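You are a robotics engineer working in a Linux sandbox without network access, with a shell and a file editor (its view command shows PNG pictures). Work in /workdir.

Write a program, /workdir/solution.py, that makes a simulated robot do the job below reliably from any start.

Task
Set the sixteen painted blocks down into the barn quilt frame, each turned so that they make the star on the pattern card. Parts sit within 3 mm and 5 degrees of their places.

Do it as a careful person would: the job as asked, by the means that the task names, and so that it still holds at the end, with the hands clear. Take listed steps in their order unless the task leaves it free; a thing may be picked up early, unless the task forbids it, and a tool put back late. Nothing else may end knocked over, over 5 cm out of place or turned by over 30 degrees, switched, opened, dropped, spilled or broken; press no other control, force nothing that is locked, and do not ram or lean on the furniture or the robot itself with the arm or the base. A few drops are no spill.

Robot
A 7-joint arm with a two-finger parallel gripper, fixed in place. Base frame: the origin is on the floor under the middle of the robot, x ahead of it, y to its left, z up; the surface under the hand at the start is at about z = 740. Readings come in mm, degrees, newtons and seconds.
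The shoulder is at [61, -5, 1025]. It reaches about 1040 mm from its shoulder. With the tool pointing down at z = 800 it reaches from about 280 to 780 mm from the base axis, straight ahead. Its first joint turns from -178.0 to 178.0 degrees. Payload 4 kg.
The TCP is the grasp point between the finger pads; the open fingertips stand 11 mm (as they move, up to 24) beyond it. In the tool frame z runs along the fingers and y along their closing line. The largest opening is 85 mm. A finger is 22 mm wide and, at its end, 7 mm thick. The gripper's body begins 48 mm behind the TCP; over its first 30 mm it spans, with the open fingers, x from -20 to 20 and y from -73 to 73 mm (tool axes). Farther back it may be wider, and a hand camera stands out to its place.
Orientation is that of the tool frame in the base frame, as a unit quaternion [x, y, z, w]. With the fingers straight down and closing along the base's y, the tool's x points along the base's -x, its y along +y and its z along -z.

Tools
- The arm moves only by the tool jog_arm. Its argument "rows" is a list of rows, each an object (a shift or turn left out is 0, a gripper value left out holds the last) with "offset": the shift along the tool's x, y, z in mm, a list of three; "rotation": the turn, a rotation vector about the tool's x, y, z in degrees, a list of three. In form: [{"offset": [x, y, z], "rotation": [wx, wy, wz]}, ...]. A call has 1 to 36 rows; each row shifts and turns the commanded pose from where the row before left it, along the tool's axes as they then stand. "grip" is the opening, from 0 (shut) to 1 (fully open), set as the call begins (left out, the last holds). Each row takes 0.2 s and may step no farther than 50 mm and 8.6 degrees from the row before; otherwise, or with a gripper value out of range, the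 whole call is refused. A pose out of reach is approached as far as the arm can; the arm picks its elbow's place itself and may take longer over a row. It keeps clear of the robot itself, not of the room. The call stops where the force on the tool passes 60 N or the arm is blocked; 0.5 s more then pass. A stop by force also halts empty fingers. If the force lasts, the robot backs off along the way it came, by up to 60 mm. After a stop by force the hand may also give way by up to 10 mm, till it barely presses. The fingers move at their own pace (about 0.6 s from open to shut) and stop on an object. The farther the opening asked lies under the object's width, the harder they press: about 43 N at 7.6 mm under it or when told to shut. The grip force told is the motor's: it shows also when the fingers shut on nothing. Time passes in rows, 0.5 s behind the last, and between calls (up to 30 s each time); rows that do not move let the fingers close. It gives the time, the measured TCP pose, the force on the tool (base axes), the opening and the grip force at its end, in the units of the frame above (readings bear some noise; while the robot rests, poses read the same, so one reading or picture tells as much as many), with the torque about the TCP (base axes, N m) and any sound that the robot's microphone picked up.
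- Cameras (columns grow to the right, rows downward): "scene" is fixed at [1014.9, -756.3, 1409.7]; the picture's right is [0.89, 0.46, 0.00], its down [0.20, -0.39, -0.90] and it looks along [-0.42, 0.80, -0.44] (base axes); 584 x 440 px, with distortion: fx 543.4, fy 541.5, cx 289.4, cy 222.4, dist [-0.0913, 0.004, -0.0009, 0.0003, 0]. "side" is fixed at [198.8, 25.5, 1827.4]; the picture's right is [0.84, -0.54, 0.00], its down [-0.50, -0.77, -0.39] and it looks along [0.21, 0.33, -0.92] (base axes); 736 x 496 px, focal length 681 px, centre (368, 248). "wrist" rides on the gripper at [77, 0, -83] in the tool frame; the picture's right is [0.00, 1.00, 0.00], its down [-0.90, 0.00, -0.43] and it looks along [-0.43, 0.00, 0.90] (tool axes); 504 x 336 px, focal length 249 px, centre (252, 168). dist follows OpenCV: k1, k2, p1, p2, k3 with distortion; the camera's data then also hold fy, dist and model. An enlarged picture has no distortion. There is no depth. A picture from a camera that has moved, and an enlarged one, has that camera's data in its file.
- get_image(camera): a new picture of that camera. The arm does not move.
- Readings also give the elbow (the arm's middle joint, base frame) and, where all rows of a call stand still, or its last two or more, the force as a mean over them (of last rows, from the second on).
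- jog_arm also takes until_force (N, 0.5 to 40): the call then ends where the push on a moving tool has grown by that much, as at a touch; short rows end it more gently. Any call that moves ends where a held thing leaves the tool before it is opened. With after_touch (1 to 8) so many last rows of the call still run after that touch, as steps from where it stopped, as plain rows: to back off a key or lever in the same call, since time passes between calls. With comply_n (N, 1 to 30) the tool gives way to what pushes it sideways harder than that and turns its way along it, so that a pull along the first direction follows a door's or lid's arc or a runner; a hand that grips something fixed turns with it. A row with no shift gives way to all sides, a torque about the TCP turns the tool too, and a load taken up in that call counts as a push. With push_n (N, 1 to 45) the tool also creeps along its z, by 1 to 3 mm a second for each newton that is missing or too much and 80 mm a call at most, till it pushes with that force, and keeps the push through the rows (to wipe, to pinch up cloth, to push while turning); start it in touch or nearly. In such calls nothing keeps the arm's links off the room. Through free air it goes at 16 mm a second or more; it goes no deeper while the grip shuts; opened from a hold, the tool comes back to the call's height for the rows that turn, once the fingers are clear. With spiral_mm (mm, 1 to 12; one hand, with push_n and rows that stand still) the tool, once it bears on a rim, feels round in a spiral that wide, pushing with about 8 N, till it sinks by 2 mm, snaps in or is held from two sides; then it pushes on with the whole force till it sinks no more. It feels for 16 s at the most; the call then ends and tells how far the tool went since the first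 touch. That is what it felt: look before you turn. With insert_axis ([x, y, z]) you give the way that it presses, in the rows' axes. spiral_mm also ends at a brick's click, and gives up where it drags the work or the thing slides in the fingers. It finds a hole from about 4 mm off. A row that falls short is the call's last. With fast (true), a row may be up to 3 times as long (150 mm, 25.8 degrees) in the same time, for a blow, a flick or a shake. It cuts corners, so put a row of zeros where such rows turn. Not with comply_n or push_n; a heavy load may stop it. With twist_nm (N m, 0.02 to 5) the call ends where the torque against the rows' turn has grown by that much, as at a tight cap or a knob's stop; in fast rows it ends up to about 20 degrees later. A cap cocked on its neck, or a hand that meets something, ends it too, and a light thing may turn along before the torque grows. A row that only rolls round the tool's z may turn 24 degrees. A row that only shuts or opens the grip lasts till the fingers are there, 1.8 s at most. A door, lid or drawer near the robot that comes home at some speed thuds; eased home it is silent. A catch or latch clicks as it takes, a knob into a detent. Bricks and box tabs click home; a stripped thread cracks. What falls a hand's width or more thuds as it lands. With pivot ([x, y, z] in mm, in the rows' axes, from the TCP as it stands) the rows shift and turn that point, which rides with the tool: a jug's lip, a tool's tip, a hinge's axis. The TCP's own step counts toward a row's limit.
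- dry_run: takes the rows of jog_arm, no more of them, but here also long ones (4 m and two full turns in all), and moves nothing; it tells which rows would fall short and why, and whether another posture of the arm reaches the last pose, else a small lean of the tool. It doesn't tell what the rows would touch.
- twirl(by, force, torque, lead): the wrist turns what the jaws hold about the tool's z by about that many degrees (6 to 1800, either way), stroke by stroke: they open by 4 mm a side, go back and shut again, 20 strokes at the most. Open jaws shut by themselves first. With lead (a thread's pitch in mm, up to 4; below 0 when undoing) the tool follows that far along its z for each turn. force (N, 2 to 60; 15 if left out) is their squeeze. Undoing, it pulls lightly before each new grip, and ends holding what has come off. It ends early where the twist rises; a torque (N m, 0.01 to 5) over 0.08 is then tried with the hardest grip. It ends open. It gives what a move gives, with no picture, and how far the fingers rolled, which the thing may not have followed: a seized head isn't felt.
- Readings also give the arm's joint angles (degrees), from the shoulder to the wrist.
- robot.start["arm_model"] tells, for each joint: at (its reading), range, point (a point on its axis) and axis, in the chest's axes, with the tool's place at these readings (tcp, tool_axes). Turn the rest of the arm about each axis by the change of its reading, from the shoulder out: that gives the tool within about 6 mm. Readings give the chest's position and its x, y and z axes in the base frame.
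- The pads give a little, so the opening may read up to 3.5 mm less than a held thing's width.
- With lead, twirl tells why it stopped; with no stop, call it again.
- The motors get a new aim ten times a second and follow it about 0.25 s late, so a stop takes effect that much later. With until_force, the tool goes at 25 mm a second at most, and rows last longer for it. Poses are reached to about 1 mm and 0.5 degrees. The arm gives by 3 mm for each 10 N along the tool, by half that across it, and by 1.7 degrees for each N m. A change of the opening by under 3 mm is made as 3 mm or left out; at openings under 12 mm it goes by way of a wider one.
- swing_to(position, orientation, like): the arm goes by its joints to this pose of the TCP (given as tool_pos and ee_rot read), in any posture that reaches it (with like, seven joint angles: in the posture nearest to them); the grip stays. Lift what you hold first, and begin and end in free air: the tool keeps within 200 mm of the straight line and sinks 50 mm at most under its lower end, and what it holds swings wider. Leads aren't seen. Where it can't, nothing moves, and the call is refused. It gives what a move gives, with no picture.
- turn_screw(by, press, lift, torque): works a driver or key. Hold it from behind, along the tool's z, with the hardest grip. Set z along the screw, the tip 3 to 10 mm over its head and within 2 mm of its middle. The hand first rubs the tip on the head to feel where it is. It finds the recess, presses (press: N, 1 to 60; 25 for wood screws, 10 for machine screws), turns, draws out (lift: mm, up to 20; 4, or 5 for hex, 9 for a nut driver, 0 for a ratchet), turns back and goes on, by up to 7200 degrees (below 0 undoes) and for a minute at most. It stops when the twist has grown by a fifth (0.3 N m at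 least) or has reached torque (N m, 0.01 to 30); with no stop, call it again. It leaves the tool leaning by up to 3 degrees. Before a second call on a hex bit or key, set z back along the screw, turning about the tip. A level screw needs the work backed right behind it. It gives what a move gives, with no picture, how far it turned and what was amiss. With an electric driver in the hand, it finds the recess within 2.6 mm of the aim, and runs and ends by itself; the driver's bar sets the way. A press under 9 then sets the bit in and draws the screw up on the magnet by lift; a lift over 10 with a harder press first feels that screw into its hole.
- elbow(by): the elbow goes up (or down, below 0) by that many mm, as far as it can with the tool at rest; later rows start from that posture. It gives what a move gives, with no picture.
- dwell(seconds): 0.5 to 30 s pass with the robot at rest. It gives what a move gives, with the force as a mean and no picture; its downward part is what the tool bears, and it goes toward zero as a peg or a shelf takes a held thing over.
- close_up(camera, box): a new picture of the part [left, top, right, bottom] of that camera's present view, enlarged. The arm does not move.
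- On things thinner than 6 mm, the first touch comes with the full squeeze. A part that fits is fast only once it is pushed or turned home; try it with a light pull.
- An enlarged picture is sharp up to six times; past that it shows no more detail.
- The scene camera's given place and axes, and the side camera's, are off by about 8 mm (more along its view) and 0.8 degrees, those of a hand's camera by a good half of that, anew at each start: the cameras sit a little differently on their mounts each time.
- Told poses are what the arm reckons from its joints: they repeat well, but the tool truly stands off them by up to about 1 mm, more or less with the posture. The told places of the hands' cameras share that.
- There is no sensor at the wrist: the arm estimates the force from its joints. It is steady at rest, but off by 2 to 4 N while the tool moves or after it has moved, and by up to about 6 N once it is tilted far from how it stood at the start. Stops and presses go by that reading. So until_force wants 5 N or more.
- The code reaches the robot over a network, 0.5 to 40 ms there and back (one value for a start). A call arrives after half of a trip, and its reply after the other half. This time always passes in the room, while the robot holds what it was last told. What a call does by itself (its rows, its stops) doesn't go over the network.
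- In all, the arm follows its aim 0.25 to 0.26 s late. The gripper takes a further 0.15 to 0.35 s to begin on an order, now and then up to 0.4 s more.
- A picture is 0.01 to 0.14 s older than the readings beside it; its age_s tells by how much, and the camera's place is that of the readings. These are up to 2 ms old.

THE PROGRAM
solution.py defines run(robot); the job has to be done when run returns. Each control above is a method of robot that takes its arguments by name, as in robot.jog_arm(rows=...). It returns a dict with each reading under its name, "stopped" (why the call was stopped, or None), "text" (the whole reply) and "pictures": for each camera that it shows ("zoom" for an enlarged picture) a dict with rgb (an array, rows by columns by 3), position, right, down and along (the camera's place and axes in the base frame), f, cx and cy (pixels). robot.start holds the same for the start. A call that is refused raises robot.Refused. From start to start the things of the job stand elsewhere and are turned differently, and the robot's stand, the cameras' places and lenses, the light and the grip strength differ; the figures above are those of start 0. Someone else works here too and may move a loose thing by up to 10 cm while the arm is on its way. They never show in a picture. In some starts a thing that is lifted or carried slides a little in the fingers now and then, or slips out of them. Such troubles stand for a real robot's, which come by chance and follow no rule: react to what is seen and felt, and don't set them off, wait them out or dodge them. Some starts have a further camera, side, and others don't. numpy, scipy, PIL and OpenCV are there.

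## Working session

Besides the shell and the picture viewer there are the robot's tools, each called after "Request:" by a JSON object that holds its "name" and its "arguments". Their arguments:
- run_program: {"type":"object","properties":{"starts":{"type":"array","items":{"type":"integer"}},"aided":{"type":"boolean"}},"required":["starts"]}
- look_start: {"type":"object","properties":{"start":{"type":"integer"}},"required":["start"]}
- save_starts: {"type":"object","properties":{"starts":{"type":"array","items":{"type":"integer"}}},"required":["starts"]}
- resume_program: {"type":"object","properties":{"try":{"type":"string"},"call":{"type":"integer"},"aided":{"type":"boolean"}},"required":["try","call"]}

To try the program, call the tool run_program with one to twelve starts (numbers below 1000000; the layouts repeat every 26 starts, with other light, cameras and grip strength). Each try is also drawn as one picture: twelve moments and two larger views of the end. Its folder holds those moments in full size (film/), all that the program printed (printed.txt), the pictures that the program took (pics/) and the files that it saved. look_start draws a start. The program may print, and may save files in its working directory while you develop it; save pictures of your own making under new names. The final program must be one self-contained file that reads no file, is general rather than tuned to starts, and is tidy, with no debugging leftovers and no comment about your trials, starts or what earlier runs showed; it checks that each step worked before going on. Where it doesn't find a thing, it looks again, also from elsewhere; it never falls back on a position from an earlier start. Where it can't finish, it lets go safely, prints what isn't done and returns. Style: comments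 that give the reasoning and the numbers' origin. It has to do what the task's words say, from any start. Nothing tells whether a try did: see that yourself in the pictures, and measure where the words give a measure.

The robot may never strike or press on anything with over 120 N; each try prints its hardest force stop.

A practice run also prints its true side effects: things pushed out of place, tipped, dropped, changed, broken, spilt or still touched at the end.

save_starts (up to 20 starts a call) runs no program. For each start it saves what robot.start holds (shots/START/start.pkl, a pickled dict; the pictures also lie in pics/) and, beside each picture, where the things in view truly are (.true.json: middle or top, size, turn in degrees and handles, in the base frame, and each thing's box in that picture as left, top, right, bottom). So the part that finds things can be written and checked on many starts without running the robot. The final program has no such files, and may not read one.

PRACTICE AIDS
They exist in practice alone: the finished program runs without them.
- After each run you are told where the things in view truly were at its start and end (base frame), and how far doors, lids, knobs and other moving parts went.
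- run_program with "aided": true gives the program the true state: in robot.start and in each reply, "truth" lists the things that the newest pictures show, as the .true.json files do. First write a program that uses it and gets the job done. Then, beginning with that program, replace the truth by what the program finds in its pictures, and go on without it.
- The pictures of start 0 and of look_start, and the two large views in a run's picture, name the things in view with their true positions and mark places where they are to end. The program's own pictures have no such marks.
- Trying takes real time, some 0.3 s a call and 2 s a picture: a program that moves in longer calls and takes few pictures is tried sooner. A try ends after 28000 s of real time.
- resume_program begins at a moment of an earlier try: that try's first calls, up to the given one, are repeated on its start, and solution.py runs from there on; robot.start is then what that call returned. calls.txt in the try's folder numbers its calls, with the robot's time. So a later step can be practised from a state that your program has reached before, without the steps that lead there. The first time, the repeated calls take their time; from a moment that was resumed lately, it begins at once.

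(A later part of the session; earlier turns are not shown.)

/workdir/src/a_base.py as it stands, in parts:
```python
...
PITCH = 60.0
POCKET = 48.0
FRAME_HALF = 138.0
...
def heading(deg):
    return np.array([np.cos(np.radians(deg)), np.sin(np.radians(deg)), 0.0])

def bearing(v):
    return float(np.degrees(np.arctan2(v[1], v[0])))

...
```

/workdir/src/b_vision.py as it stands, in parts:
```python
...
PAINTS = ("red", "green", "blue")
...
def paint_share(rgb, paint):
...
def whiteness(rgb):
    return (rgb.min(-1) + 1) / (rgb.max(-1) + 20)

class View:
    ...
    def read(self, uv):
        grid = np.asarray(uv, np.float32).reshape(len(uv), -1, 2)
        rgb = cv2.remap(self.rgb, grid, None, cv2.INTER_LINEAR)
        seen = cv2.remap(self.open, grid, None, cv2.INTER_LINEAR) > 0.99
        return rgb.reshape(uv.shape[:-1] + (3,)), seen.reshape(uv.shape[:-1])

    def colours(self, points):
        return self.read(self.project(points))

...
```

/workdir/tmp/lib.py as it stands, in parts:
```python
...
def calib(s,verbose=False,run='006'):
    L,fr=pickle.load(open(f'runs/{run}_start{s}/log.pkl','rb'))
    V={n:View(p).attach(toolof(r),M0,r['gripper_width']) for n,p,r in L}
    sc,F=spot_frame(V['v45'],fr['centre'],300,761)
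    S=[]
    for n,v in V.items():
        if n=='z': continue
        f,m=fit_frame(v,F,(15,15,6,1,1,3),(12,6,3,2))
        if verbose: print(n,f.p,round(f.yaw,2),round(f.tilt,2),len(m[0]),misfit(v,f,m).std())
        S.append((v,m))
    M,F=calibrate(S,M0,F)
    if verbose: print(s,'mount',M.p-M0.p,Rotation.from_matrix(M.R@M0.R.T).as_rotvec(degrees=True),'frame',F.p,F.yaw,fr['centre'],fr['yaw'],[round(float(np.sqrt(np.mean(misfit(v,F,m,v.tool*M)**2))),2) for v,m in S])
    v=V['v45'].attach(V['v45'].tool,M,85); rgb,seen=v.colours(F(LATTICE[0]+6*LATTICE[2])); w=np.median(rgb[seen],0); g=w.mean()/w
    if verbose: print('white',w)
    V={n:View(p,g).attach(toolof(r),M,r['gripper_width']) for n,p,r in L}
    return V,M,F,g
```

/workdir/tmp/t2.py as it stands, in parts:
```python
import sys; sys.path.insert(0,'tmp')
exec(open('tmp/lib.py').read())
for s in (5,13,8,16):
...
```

View /workdir/tmp/a.png

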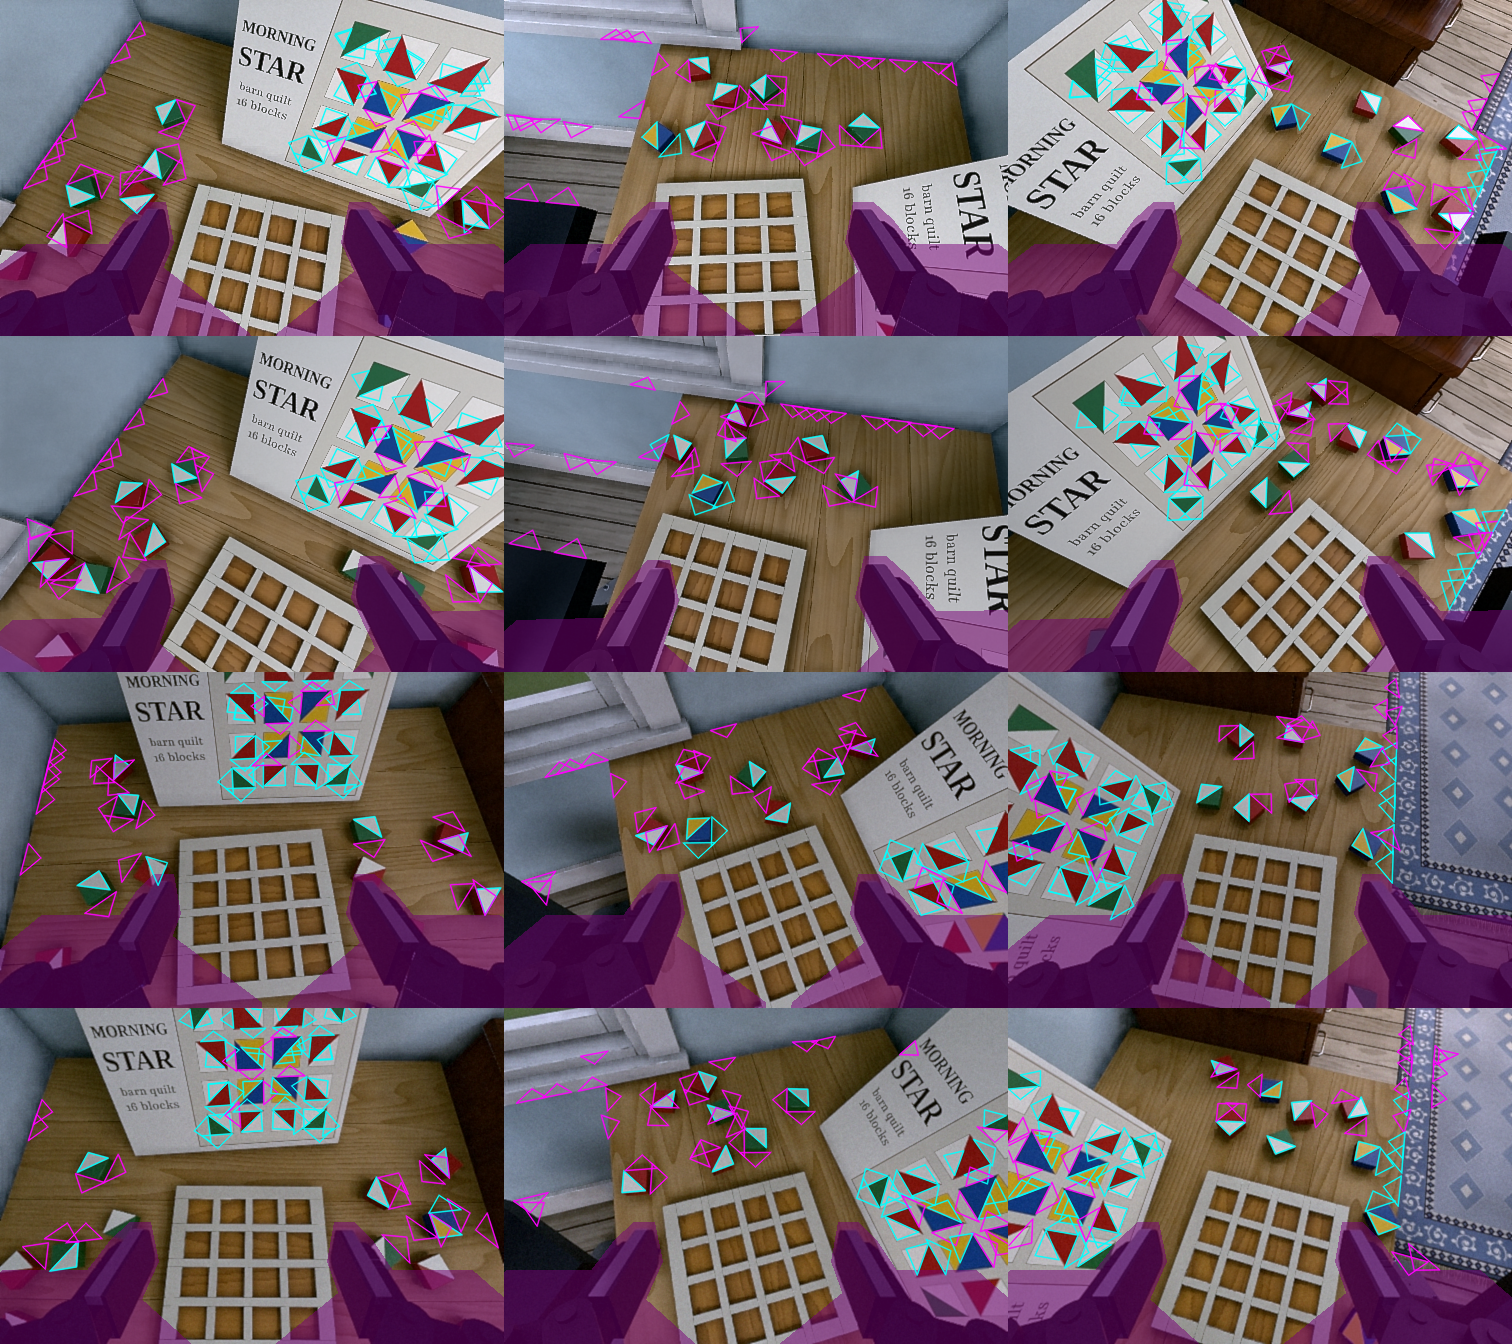

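```bash
cd /workdir && sed -i 's/^POCKET = 48.0/POCKET = 47.0/' src/a_base.py && sed -i 's|g=w.mean()/w|g=np.array([1,1,.91])*w[1]/w|' tmp/lib.py && cat > src/c_card.py <<'E'

def printed_triangles(view):
    triangles = []
    for paint in PAINTS:
        mask = (paint_share(view.rgb, paint) * view.open > 0.5).astype(np.uint8)
        for contour in cv2.findContours(mask, cv2.RETR_EXTERNAL, cv2.CHAIN_APPROX_NONE)[0]:
            area = cv2.contourArea(contour)
            if area < 50:
                continue
            hull_area, corners = cv2.minEnclosingTriangle(contour.astype(np.float32))
            corners = corners[:, 0].astype(float)
            middles = (corners + np.roll(corners, 1, 0)) / 2
            around, seen = view.read(middles + 0.6 * (middles - corners.mean(0)))
            within = view.read(corners.mean(0, keepdims=True))[0][0]
            if area > 0.78 * hull_area and seen.all() and around[:, 1].min() > max(1.25 * within[1], 0.6 * around[:, 1].max()) \
                    and np.sum(whiteness(around) > 0.62) >= 2:
                triangles.append((paint, corners))
    return triangles
E
cat > tmp/t4.py <<'E'
import sys; sys.path.insert(0,'tmp')
exec(open('tmp/lib.py').read()); exec(open('src/c_card.py').read())
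ims=[]
for s in (5,13):
    V,M,F,g=calib(s)
    T={n:printed_triangles(V[n]) for n in ('t0','t75','t-75')}
    print({n:len(t) for n,t in T.items()})
    def rays(v,uv): d=np.c_[(uv-v.centre)/v.focal,np.ones(len(uv))]@v.camera.R.T; return d/np.linalg.norm(d,axis=1,keepdims=True)
    a,b=V['t0'],V['t-75']; P=[]
    for pa,ca in T['t0']:
        best=None
        for pb,cb in T['t-75']:
            if pa!=pb: continue
            da,db=rays(a,ca.mean(0)[None])[0],rays(b,cb.mean(0)[None])[0]
            t=np.linalg.lstsq(np.c_[da,-db],b.camera.p-a.camera.p,rcond=None)[0]; A,B=a.camera.p+t[0]*da,b.camera.p+t[1]*db
            if 760<A[2]<1050 and (best is None or np.linalg.norm(A-B)<best[0]): best=(np.linalg.norm(A-B),(A+B)/2)
        if best and best[0]<2: P.append(best[1])
    P=np.array(P)
    for it in range(4):
        c=P.mean(0); n=np.linalg.svd(P-c)[2][2]; n*=np.sign(n[2]); e=(P-c)@n; P=P[np.abs(e)<max(2,.8*np.abs(e).max())]
    print(len(P),'res',e.std(),'normal elev',np.degrees(np.arcsin(n[2])),'bearing',bearing(-n),c)
    rt=heading(bearing(-n)-90); up=np.cross(n,rt)
    u,w=np.meshgrid(np.arange(-330,230,.7),np.arange(200,-220,-.7)); X=c+u[...,None]*rt+w[...,None]*up
    im=np.maximum.reduce([V[k].colours(X)[0]*V[k].colours(X)[1][...,None] for k in ('t0','t-75')]).clip(0,255).astype(np.uint8)
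    for x in range(-300,201,50): cv2.line(im,(int((x+330)/.7),0),(int((x+330)/.7),10),(255,0,255),1); cv2.putText(im,str(x),(int((x+330)/.7),22),0,.4,(255,0,255))
    ims.append(im)
    v=V['t-75' if s==13 else 't0']; C=[]
    for p,cn in T['t-75' if s==13 else 't0']:
        d=rays(v,cn); X=v.camera.p+d*(((c-v.camera.p)@n)/(d@n))[:,None]; q=np.c_[(X-c)@rt,(X-c)@up]
        L=np.linalg.norm(q-np.roll(q,1,0),axis=1); k=L.argmax(); C.append((*(q[k]+q[k-1])/2,L[k]/2**.5))
    C=np.array(C); print(np.sort(C[:,0]).round(),np.sort(C[:,1]).round(),np.median(C[:,2]), 'table at v=',(740-c[2])/up[2])
cv2.imwrite('tmp/a.png',np.hstack(ims)[...,::-1])
E
python3 tmp/t4.py
```

```text
{'t0': 15, 't75': 0, 't-75': 15}
7 res 3.568870587753539 normal elev 39.927054176225624 bearing 2.116697122032332 [764.76  13.73 869.53]
[-109. -107. -105. -101.  -50.  -45.  -43.  -38.    9.   16.   21.   27.   70.   77.   85.] [-89. -87. -85. -82. -34. -31. -30. -28.  24.  28.  28.  30.  87.  89.  91.] 44.93308384627134 table at v= -168.90318239276468
{'t0': 13, 't75': 0, 't-75': 15}
9 res 2.5866230650095896 normal elev 17.235530103367996 bearing 5.466278222576759 [717.57 123.66 878.71]
[-58. -58. -56. -55.  -1.  -1.   1.   1.  54.  56.  62.  66. 118. 125. 130.] [-103.  -93.  -79.  -71.  -30.  -19.  -12.   -3.   39.   47.   52.   59.  106.  111.  117.] 45.626880916584966 table at v= -145.22989572093505
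```

View /workdir/tmp/a.png

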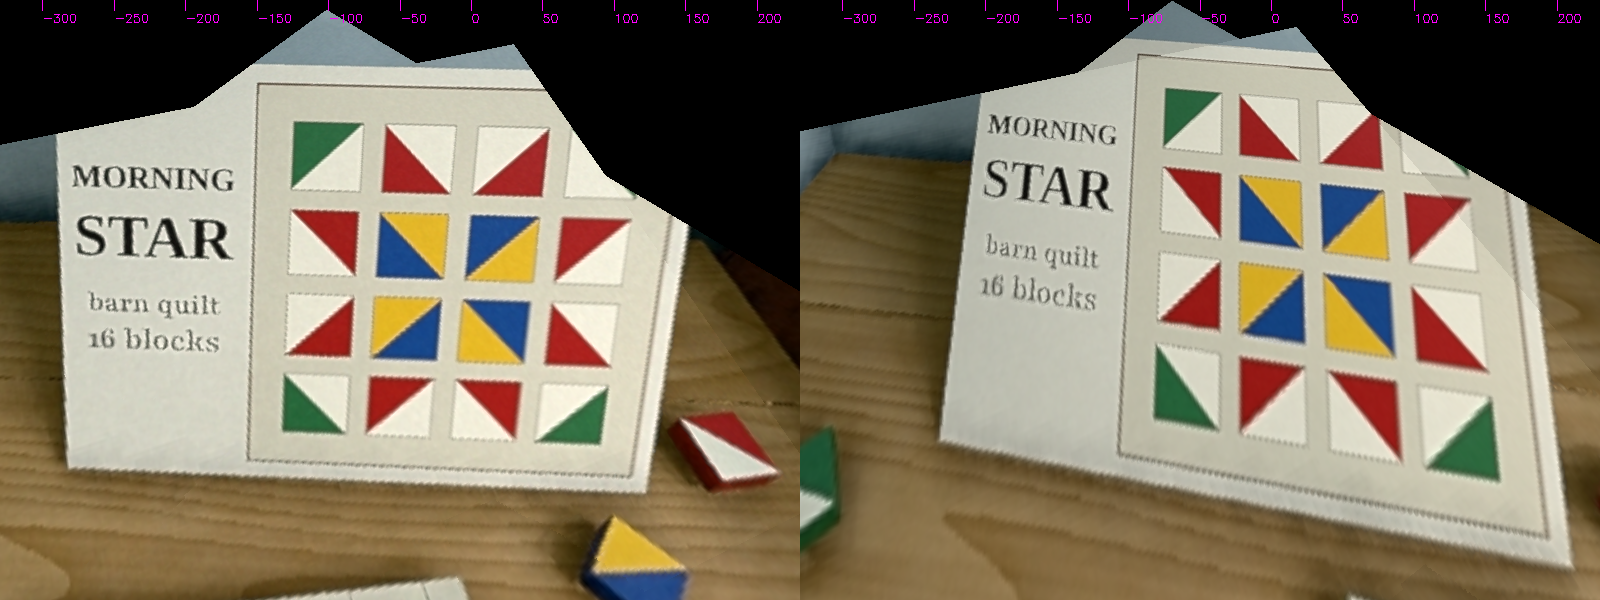

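```bash
cd /workdir && ls && wc -l src/* tmp/*.py && cat src/a_base.py
```

```text
pics
runs
shots
solution.py
src
start0
tmp
   80 src/a_base.py
  296 src/b_vision.py
   18 src/c_card.py
   33 src/x_collect.py
   37 tmp/coarse.py
   27 tmp/lib.py
   31 tmp/rect.py
    9 tmp/t1.py
   24 tmp/t2.py
   15 tmp/t3.py
   32 tmp/t4.py
  602 total
import itertools

import cv2
import numpy as np
from scipy import ndimage
from scipy.optimize import least_squares
from scipy.spatial.transform import Rotation

TABLE_Z = 740.0
PITCH = 60.0
POCKET = 47.0
FRAME_HALF = 138.0
LATTICE_H = 21.0

def heading(deg):
    return np.array([np.cos(np.radians(deg)), np.sin(np.radians(deg)), 0.0])

def bearing(v):
    return float(np.degrees(np.arctan2(v[1], v[0])))

def wrap(deg, period=360.0):
    return (deg + period / 2) % period - period / 2

def turn(rotvec):
    return Rotation.from_rotvec(rotvec, degrees=True).as_matrix()

def tool_pose(position, yaw, tilt=0.0):
    x = heading(yaw)
    return np.array([*position, yaw, tilt * x[1], -tilt * x[0]])

def tool_axes(q):
    x = heading(q[3])
    return turn([q[4], q[5], 0.0]) @ np.array([x, [x[1], -x[0], 0], [0, 0, -1.0]]).T

class Arm:
    def __init__(self, robot):
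        self.robot = robot
        self.reply = robot.start
        self.shoulder = np.array(robot.start["arm_model"]["point"][0][:2] + [0.0]) + robot.start["chest position"]
        self.aim = np.zeros(6)
        self.rewind()

    def rewind(self):
        self.aim[3] = bearing(np.subtract(self.reply["tool_pos"], self.shoulder)) + self.reply["joint angles"][6]
        self.aim = self.measured()
        self.settled = 0

    def measured(self):
        R = Rotation.from_quat(self.reply["ee_rot"]).as_matrix()
        axis = np.cross([0, 0, -1.0], R[:, 2])
        s = np.linalg.norm(axis)
        lean = axis * np.degrees(np.arctan2(s, -R[2, 2])) / max(s, 1e-9)
        yaw = bearing(turn(-lean) @ R[:, 0])
        return np.array([*self.reply["tool_pos"], self.aim[3] + wrap(yaw - self.aim[3]), lean[0], lean[1]])

    def rows(self, poses, step=40.0):
        rows, a = [], self.aim
        for b in poses:
            d = b - a
            n = int(max(1, np.ceil(np.linalg.norm(d[:3]) / step), np.ceil(np.linalg.norm(d[3:]) / 8.0)))
            for k in range(n):
                q0, q1 = a + d * k / n, a + d * (k + 1) / n
                R0 = tool_axes(q0)
                w = Rotation.from_matrix(R0.T @ tool_axes(q1)).as_rotvec(degrees=True)
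                rows.append(({"offset": (R0.T @ d[:3] / n).tolist(), "rotation": w.tolist()}, q1))
            a = b
        return rows

    def move(self, *poses, step=40.0, rest=0, **options):
        rows = self.rows(poses, step) + [({}, poses[-1])] * rest
        for k in range(0, len(rows), 36):
            part = rows[k:k + 36]
            self.reply = self.robot.jog_arm(rows=[r for r, _ in part], **options)
            self.aim = part[-1][1].copy()
            error = self.measured() - self.aim
            if self.reply["stopped"] or np.abs(error).max() > 4:
                self.aim += error
                self.settled = 0
                return False
        return True
```

```bash
cd /workdir && cat src/b_vision.py
```

```text
FLOOR_H = 14.0
BLOCK_HALF = np.array([23.0, 23.0, 11.0])
CHAMFER = 1.2
PAINTS = ("red", "green", "blue")
UP = np.array([0.0, 0.0, 1.0])

def fingertip(opening):
    return np.sqrt(57.0 ** 2 - (opening / 2 - 5) ** 2) - 32.0

def box_corners(x, y, z):
    return np.array(list(itertools.product(x, y, z)), float)

class Place:
    def __init__(self, R, p):
        self.R, self.p = np.array(R, float), np.array(p, float)

    @staticmethod
    def level(p, yaw):
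        return Place(turn([0, 0, yaw]), p)

    def __call__(self, points):
        return np.asarray(points, float) @ self.R.T + self.p

    def local(self, points):
        return (np.asarray(points, float) - self.p) @ self.R

    def __mul__(self, other):
        return Place(self.R @ other.R, self(other.p))

    def inverse(self):
        return Place(self.R.T, -self.R.T @ self.p)

    def nudged(self, delta, axes=np.eye(3)):
        return Place(turn(axes @ delta[3:]) @ self.R, self.p + axes @ delta[:3])

    @property
    def yaw(self):
        return bearing(self.R[:, 0])

    @property
    def tilt(self):
        return float(np.degrees(np.arccos(np.clip(self.R[2, 2], -1, 1))))

def paint_share(rgb, paint):
    r, g, b = np.moveaxis(rgb, -1, 0)
    if paint == "red":
        lead = (r - g - 1.2 * np.abs(g - b)) / (r + 25) - 0.08
    elif paint == "green":
        lead = 1.5 * (g - np.maximum(r, b)) / (g + 25) - 0.04
    else:
        lead = (b - np.maximum(r, g)) / (b + 25) - 0.04
    return np.clip(lead / 0.14, 0, 1)

def whiteness(rgb):
    return (rgb.min(-1) + 1) / (rgb.max(-1) + 20)

class View:
    def __init__(self, picture, gains=1.0):
        self.rgb = (picture["rgb"] * np.asarray(gains)).astype(np.float32)
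        self.camera = Place(np.array([picture[k] for k in ("right", "down", "along")]).T, picture["position"])
        self.focal = np.array([picture["f"], picture.get("fy", picture["f"])])
        self.centre = np.array([picture["cx"], picture["cy"]]) - 0.5
        self.dist = picture.get("dist")
        self.open = np.ones(self.rgb.shape[:2], np.float32)
        self.tool = None

    def attach(self, tool, mount, opening):
        self.tool, self.camera = tool, tool * mount
        self.open[:] = 1
        half, tip = opening / 2, fingertip(opening)
        for s in (1, -1):
            pad = box_corners((-12, 12), (s * (half - 0.5), s * (half + 9)), (tip + 1, tip - 38))
            back = box_corners((-9, 9), (s * (half + 9), s * (half + 14)), (tip - 8, tip - 38))
            links = np.vstack([box_corners((-21, 21), (s * (half - 3), s * (half + 30)), (tip - 36,)),
                               box_corners((-21, 21), (s * 3, s * 75), (-52,))])
            for part in (np.vstack([pad, back]), links):
                hull = cv2.convexHull(np.round(self.project(tool(part))).astype(np.int32))
                cv2.fillConvexPoly(self.open, hull, 0.0)
        return self

    def project(self, points, camera=None):
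        c = (camera or self.camera).local(points)
        xy = c[..., :2] / np.maximum(c[..., 2:], 1e-3)
        if self.dist is not None:
            k1, k2, p1, p2, k3 = self.dist
            x, y = np.moveaxis(xy, -1, 0)
            r2 = np.minimum(x * x + y * y, 1.5)
            k = 1 + k1 * r2 + k2 * r2 ** 2 + k3 * r2 ** 3
            xy = np.stack([x * k + 2 * p1 * x * y + p2 * (r2 + 2 * x * x),
                           y * k + p1 * (r2 + 2 * y * y) + 2 * p2 * x * y], -1)
        return np.clip(xy * self.focal + self.centre, -1e4, 1e4)

    def read(self, uv):
        grid = np.asarray(uv, np.float32).reshape(len(uv), -1, 2)
        rgb = cv2.remap(self.rgb, grid, None, cv2.INTER_LINEAR)
        seen = cv2.remap(self.open, grid, None, cv2.INTER_LINEAR) > 0.99
        return rgb.reshape(uv.shape[:-1] + (3,)), seen.reshape(uv.shape[:-1])

    def colours(self, points):
        return self.read(self.project(points))

    def hides(self, box, half, points):
        a = box.local(self.camera.p)
        d = box.local(points) - a
        d = np.where(np.abs(d) < 1e-9, 1e-9, d)
        t0, t1 = (-half - a) / d, (half - a) / d
        enter, leave = np.minimum(t0, t1).max(-1), np.maximum(t0, t1).min(-1)
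        return (enter < leave) & (enter < 1) & (leave > 0)

def level_grid(centre, radius, z, step):
    g = np.arange(-radius, radius + step / 2, step)
    x, y = np.meshgrid(centre[0] + g, centre[1] + g)
    return np.stack([x, y, np.full_like(x, z)], -1)

def find_edges(view, points, along, inward, member, reach):
    uv = view.project(points)
    tangent = view.project(points + 0.1 * along) - uv
    tangent /= np.linalg.norm(tangent, axis=1, keepdims=True) + 1e-12
    normal = tangent[:, ::-1] * (1, -1)
    normal *= -np.sign(np.sum((view.project(points + 0.1 * inward) - uv) * normal, 1, keepdims=True))
    t = np.arange(-reach - 2, reach + 2.1, 0.5)
    line = uv[:, None] + t[:, None] * normal[:, None]
    rgb, seen = view.read(line[:, :, None] + np.arange(-1, 2)[:, None] * tangent[:, None, None])
    rgb, seen = rgb.mean(2), seen.all(2)
    slope = np.linalg.norm((rgb[:, 2:] - rgb[:, :-2]) * (0.6, 1.0, 0.4), axis=-1)
    inside = member(rgb)
    drop = np.clip(inside[:, 1:-7] - inside[:, 7:-1], 0, 1) * (seen[:, 1:-7] & seen[:, 7:-1])
    strength = slope[:, 3:-3] * drop
    rows, k = np.arange(len(uv)), strength.argmax(1)
    good = (strength[rows, k] > 5) & (drop[rows, k] > 0.35)
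    near = k[:, None] + 3 + np.arange(-3, 4)
    weight = slope[rows[:, None], near]
    weight = np.maximum(weight - 0.5 * weight.max(1, keepdims=True), 0) + 1e-9
    shift = (weight * t[near + 1]).sum(1) / weight.sum(1)
    return good, uv + shift[:, None] * normal, normal

def misfit(view, place, matches, camera=None):
    points, uv, normal = matches
    return np.sum((view.project(place(points), camera) - uv) * normal, 1)

def robust(r, scale=0.5):
    return np.sign(r) * np.sqrt(np.log1p((r / scale) ** 2))

def fit_place(view, start, edges, sigma, reaches, axes=np.eye(3)):
    delta, sigma = np.zeros(6), np.array(sigma, float)
    for reach in reaches:
        place = start.nudged(delta, axes)
        found = []
        for points, along, inward, member in edges(place):
            if len(points):
                good, uv, normal = find_edges(view, place(points), along @ place.R.T, inward @ place.R.T, member, reach)
                found.append((points[good], uv[good], normal[good]))
        matches = [np.concatenate(part) for part in zip(*found)]
        if not matches or len(matches[0]) < 8:
            return start, None
        scale = max(0.4, reach / 4)
        delta = least_squares(
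            lambda d: np.concatenate([0.6 * robust(misfit(view, start.nudged(d, axes), matches), scale), d / sigma]),
            delta, method="lm", max_nfev=120).x
    place = start.nudged(delta, axes)
    close = np.abs(misfit(view, place, matches)) < 1.0
    return place, [m[close] for m in matches]

# ---- frame

CELLS = list(itertools.product(range(4), range(4)))

def cell_centre(cell):
    return np.array([(1.5 - cell[0]) * PITCH, (1.5 - cell[1]) * PITCH, 0.0])

def lattice_edges():
    edges = []
    for side in range(4):
        out, along = heading(90 * side), heading(90 * side + 90)
        edges += [(FRAME_HALF * out + s * along, along, -out) for s in np.linspace(-130, 130, 40)]
        edges += [(cell_centre(cell) + POCKET / 2 * out + s * along, along, out)
                  for cell in CELLS for s in np.linspace(-19, 19, 6)]
    return [np.array(part) for part in zip(*edges)]

LATTICE = lattice_edges()

def fit_frame(view, start, sigma, reaches, blocks=()):
    def edges(frame):
        points, along, inward = LATTICE
        keep = np.sum((frame.local(view.camera.p) - points) * inward, 1) > 0
        for block in blocks:
            keep &= ~view.hides(block, BLOCK_HALF + 0.3, frame(points + inward))
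        return [(points[keep], along[keep], inward[keep], lambda rgb: np.clip((whiteness(rgb) - 0.45) / 0.3, 0, 1)
                 * np.clip((rgb[..., 1] - 40) / 40, 0, 1))]
    return fit_place(view, start, edges, sigma, reaches)

def spot_frame(view, centre, radius, z):
    step = 4.0
    grid = level_grid(centre, radius, z, step)
    rgb, seen = view.colours(grid)
    white = np.where(seen, whiteness(rgb), 0.45).astype(np.float32)
    fine = level_grid((0, 0), 221, 0, step / 2)
    best = (0.0, None)
    for yaw in range(0, 90, 3):
        u, v = np.abs(np.moveaxis(fine @ turn([0, 0, yaw]), -1, 0)[:2])
        edge = np.maximum(u, v)
        pocket = (edge < 2 * PITCH) & (np.maximum(abs(u % PITCH - PITCH / 2), abs(v % PITCH - PITCH / 2)) < POCKET / 2)
        lattice, window = (cv2.resize(m.astype(np.float32), None, fx=0.5, fy=0.5, interpolation=cv2.INTER_AREA)
                           for m in ((edge < FRAME_HALF) & ~pocket, edge < FRAME_HALF + 17))
        n = window.sum()
        template = (lattice - lattice.sum() / n) * window
        spread = cv2.filter2D(white ** 2, -1, window) - cv2.filter2D(white, -1, window) ** 2 / n
        score = cv2.filter2D(white, -1, template) / np.sqrt((template ** 2).sum() * (np.maximum(spread, 0) + 0.003 * n))
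        k = np.unravel_index(score.argmax(), score.shape)
        if score[k] > best[0]:
            best = (float(score[k]), Place.level(grid[k], yaw))
    return best

def calibrate(sightings, mount, frame):
    def unpack(d):
        return mount.nudged(d[:6]), frame.nudged(np.array([*d[6:9], 0, 0, d[9]]))
    def residuals(d):
        m, f = unpack(d)
        pixels = [misfit(view, f, matches, view.tool * m) / np.sqrt(len(matches[0])) * 6 for view, matches in sightings]
        return np.concatenate(pixels + [d[:6] / (6, 6, 6, 0.7, 0.7, 0.7)])
    return unpack(least_squares(residuals, np.zeros(10), method="lm").x)

# ---- blocks

FLAT = BLOCK_HALF[0] - CHAMFER
LIGHT_HALF = np.array([[FLAT, -FLAT, 11.0], [FLAT, FLAT, 11.0], [-FLAT, FLAT, 11.0]])
BLOCK_CORNERS = np.vstack([box_corners(*[(-h, h) for h in BLOCK_HALF - CHAMFER + CHAMFER * e]) for e in np.eye(3)])
LIGHT_SPOTS = np.array([(x, y, 11.0) for x in np.linspace(-18, 18, 9) for y in np.linspace(-18, 18, 9) if x + y > 4])
DARK_SPOTS = LIGHT_SPOTS * (-1, -1, 1)

def outline_points(corners, spacing=2.5):
    points, along = [], []
    for a, b in zip(corners, np.roll(corners, -1, 0)):
        length = np.linalg.norm(b - a)
        for s in np.arange(4.0, length - 3.5, spacing):
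            points.append(a + (b - a) * s / length)
            along.append((b - a) / length)
    return np.array(points), np.array(along)

def fit_block(view, start, paint, sigma, reaches, others=(), axes=np.eye(3), lowest=-np.inf):
    def edges(block):
        rgb, seen = view.colours(block(LIGHT_SPOTS))
        light = np.median(rgb[seen], 0) if seen.any() else np.zeros(3)
        hull = cv2.convexHull(view.project(block(BLOCK_CORNERS)).astype(np.float32), returnPoints=False)[:, 0]
        for corners, member in (
                (LIGHT_HALF, lambda c: np.clip(1.15 - 2.2 * np.linalg.norm(c - light, axis=-1) / (np.linalg.norm(light) + 1), 0, 1)),
                (BLOCK_CORNERS[hull], lambda c: paint_share(c, paint))):
            points, along = outline_points(corners)
            keep = block(points)[:, 2] > lowest
            for other in others:
                keep &= ~view.hides(other, BLOCK_HALF + 1, block(points))
            yield points[keep], along[keep], corners.mean(0) - points[keep], member
    return fit_place(view, start, edges, sigma, reaches, axes)

def face_score(view, block, paint, others=()):
    samples = []
    for spots in (DARK_SPOTS, LIGHT_SPOTS):
        rgb, seen = view.colours(block(spots))
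        for other in others:
            seen &= ~view.hides(other, BLOCK_HALF + 1, block(spots))
        if seen.mean() < 0.7:
            return None
        samples.append(rgb[seen])
    dark, light = samples
    level = np.median(light[:, 1])
    even = np.abs(light[:, 1] - level) < 0.25 * level
    right = (whiteness(light) < 0.62) if paint == "blue" else (whiteness(light) > 0.62)
    if level < 1.15 * np.median(dark[:, 1]):
        return 0.0
    return float(min((paint_share(dark, paint) > 0.2).mean(), (even & right & (paint_share(light, paint) < 0.3)).mean()))

def spot_blocks(view, centre, radius, z):
    step = 2.5
    grid = level_grid(centre, radius, z, step)
    rgb, seen = view.colours(grid)
    fine = level_grid((0, 0), 33.2, 0, step / 2)
    bright = np.log(rgb[..., 1] + 10) * seen
    yaws = np.arange(0, 360, 10)
    halves = []
    for yaw in yaws:
        u, v = np.moveaxis(fine @ turn([0, 0, yaw]), -1, 0)[:2]
        half = ((np.maximum(abs(u), abs(v)) < FLAT) & (u + v > 0)).astype(np.float32)
        half = cv2.resize(half, None, fx=0.5, fy=0.5, interpolation=cv2.INTER_AREA)
        halves.append(half / half.sum())
    glow = np.array([cv2.filter2D(bright, -1, half) for half in halves])
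    spotted = []
    for paint in PAINTS:
        share = paint_share(rgb, paint) * seen
        cover = np.array([cv2.filter2D(share, -1, half) for half in halves])
        dark = np.roll(cover, len(yaws) // 2, 0)
        score = np.where((dark > 0.45) & (cover < 0.3), 0.7 * (dark - cover) + glow, 0)
        best = score.max(0)
        for k in zip(*np.nonzero((best == ndimage.maximum_filter(best, 9)) & (best > 4.5))):
            spotted.append((best[k], paint, Place.level(grid[k] - BLOCK_HALF[2] * UP, yaws[score[:, k[0], k[1]].argmax()])))
    return [s[1:] for s in sorted(spotted, key=lambda s: -s[0])]
```

```bash
cd /workdir && cat src/c_card.py src/x_collect.py tmp/lib.py tmp/rect.py
```

```text
def printed_triangles(view):
    triangles = []
    for paint in PAINTS:
        mask = (paint_share(view.rgb, paint) * view.open > 0.5).astype(np.uint8)
        for contour in cv2.findContours(mask, cv2.RETR_EXTERNAL, cv2.CHAIN_APPROX_NONE)[0]:
            area = cv2.contourArea(contour)
            if area < 50:
                continue
            hull_area, corners = cv2.minEnclosingTriangle(contour.astype(np.float32))
            corners = corners[:, 0].astype(float)
            middles = (corners + np.roll(corners, 1, 0)) / 2
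            around, seen = view.read(middles + 0.6 * (middles - corners.mean(0)))
            within = view.read(corners.mean(0, keepdims=True))[0][0]
            if area > 0.78 * hull_area and seen.all() and around[:, 1].min() > max(1.25 * within[1], 0.6 * around[:, 1].max()) \
                    and np.sum(whiteness(around) > 0.62) >= 2:
                triangles.append((paint, corners))
    return triangles
import pickle
np.set_printoptions(precision=1,suppress=True,linewidth=200)
def proj(p,X):
    d=X-p['position']; x=d@p['right']; y=d@p['down']; z=d@p['along']
    x=x/z;y=y/z
    if 'dist' in p:
        k1,k2,p1,p2,k3=p['dist']; r2=x*x+y*y; k=1+k1*r2+k2*r2**2+k3*r2**3
        x,y=x*k+2*p1*x*y+p2*(r2+2*x*x),y*k+p1*(r2+2*y*y)+2*p2*x*y
    return np.stack([p['cx']+p['f']*x,p['cy']+p.get('fy',p['f'])*y],-1)
def run(robot):
    arm=Arm(robot); log=[]
    fr=[t for t in robot.start['truth'] if 'frame' in t['name']][0]
    c=np.array(fr['centre']); az=bearing(c-arm.shoulder); r=np.hypot(*(c-arm.shoulder)[:2])
    def go(q,**k):
        ok=arm.move(q,rest=1,**k); print(ok,q,np.round(arm.reply['joint angles']),arm.reply['elbow'],arm.reply['stopped'])
    def pic(n,box=None):
        q=robot.get_image(camera='wrist') if box is None else robot.close_up(camera='wrist',box=box)
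        log.append((n,list(q['pictures'].values())[0],arm.reply))
    hub=arm.shoulder+heading(az)*np.clip(r,480,560)
    H=lambda z:[hub[0],hub[1],z]
    print(arm.aim)
    go(tool_pose(H(1050),arm.aim[3]))
    go(tool_pose(H(1050),az))
    j=arm.reply['joint angles']
    if j[1]<0 or abs(j[2])>90:
        arm.reply=robot.swing_to(position=arm.reply['tool_pos'],orientation=arm.reply['ee_rot'],like=[az,25,0,75,0,80,0]); arm.rewind(); print('swing',arm.reply['text'])
    arm.reply=robot.elbow(by=300); print('elbow',arm.reply['joint angles'],arm.reply['stopped'],arm.measured()-arm.aim)
    for a in (0,75,-75):
        go(tool_pose(H(1100),az+a,45)); pic('t%d'%a)
    for a in (-135,-45,45,135):
        go(tool_pose([c[0],c[1],950],az+a)); pic('v%d'%a)
    pic('z',[168,56,336,168])
    pickle.dump((log,fr),open('log.pkl','wb'))
import pickle,json,time,sys
exec(open('src/a_base.py').read()); exec(open('src/b_vision.py').read())
np.set_printoptions(precision=2,suppress=True,linewidth=200)
from rect import truth
def toolof(r): return Place(Rotation.from_quat(r['ee_rot']).as_matrix(),r['tool_pos'])
M0=Place(np.array([[0,1,0],[-0.9026,0,-0.4305],[-0.4305,0,0.9026]]).T,[77,0,-82.7])
def draw(view,k=2): 
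    im=np.clip(view.rgb,0,255).astype(np.uint8).copy(); im[view.open<.5]=im[view.open<.5]//2+(60,0,60)
    return cv2.resize(im,None,fx=k,fy=k,interpolation=cv2.INTER_CUBIC)
def dots(im,uv,col,k=2):
    for u in uv: cv2.circle(im,tuple(np.round(((u+.5)*k-.5)*8).astype(int)),8,col,-1,cv2.LINE_AA,3)
def calib(s,verbose=False,run='006'):
    L,fr=pickle.load(open(f'runs/{run}_start{s}/log.pkl','rb'))
    V={n:View(p).attach(toolof(r),M0,r['gripper_width']) for n,p,r in L}
    sc,F=spot_frame(V['v45'],fr['centre'],300,761)
    S=[]
    for n,v in V.items():
        if n=='z': continue
        f,m=fit_frame(v,F,(15,15,6,1,1,3),(12,6,3,2))
        if verbose: print(n,f.p,round(f.yaw,2),round(f.tilt,2),len(m[0]),misfit(v,f,m).std())
        S.append((v,m))
    M,F=calibrate(S,M0,F)
    if verbose: print(s,'mount',M.p-M0.p,Rotation.from_matrix(M.R@M0.R.T).as_rotvec(degrees=True),'frame',F.p,F.yaw,fr['centre'],fr['yaw'],[round(float(np.sqrt(np.mean(misfit(v,F,m,v.tool*M)**2))),2) for v,m in S])
    v=V['v45'].attach(V['v45'].tool,M,85); rgb,seen=v.colours(F(LATTICE[0]+6*LATTICE[2])); w=np.median(rgb[seen],0); g=np.array([1,1,.91])*w[1]/w
    if verbose: print('white',w)
    V={n:View(p,g).attach(toolof(r),M,r['gripper_width']) for n,p,r in L}
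    return V,M,F,g
import pickle, json, numpy as np, cv2
def proj(p,X):
    d=X-p['position']; x=d@p['right']; y=d@p['down']; z=d@p['along']
    x=x/z;y=y/z
    if 'dist' in p:
        k1,k2,p1,p2,k3=p['dist']; r2=x*x+y*y; k=1+k1*r2+k2*r2**2+k3*r2**3
        x,y=x*k+2*p1*x*y+p2*(r2+2*x*x),y*k+p1*(r2+2*y*y)+2*p2*x*y
    return np.stack([p['cx']+p['f']*x,p['cy']+p.get('fy',p['f'])*y],-1)
def truth(i):
    s=pickle.load(open(f'shots/{i}/start.pkl','rb'));allt={}
    for c in s['pictures']:
        for t in json.load(open(f'shots/{i}/pics/000_{c}.true.json'))['things']:
            allt[(t['name'],tuple(t['centre']))]=t
    return s,[t for t in allt.values() if 'frame' in t['name']][0],[t for t in allt.values() if 'block' in t['name']]
if __name__=='__main__':
  T=[]
  for i in [0,5,12,13,8,14,2,9,19]:
    s,fr,bl=truth(i)
    c=np.array(fr['centre'][:2]); az=np.degrees(np.arctan2(c[1],c[0]))
    a=fr['yaw']+90*np.round((az-fr['yaw'])/90); a=np.radians(a)
    fw=np.array([np.cos(a),np.sin(a)]); rt=np.array([fw[1],-fw[0]])
    u,v=np.meshgrid(np.arange(-700,700,2.4),np.arange(500,-700,-2.4))
    X=np.concatenate([c+u[...,None]*rt+v[...,None]*fw,np.full(u.shape+(1,),740.)],-1)
    p=s['pictures']['side']; m=proj(p,X).astype(np.float32)
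    im=cv2.remap(p['rgb'],m[...,0],m[...,1],cv2.INTER_LINEAR)
    def px(q): q=np.array(q)-c; return (int((q@rt+700)/2.4),int((500-q@fw)/2.4))
    cv2.circle(im,px([60,0]),5,(255,0,255),-1);cv2.circle(im,px([60,0]),int(730/2.4),(255,0,255),1)
    for b in bl: cv2.circle(im,px(b['centre'][:2]),2,(0,255,255),-1)
    cv2.putText(im,str(i),(5,20),0,.7,(255,255,0),2)
    T.append(im)
  cv2.imwrite('tmp/rect.png',np.vstack([np.hstack(T[j:j+3]) for j in (0,3,6)])[...,::-1])
```

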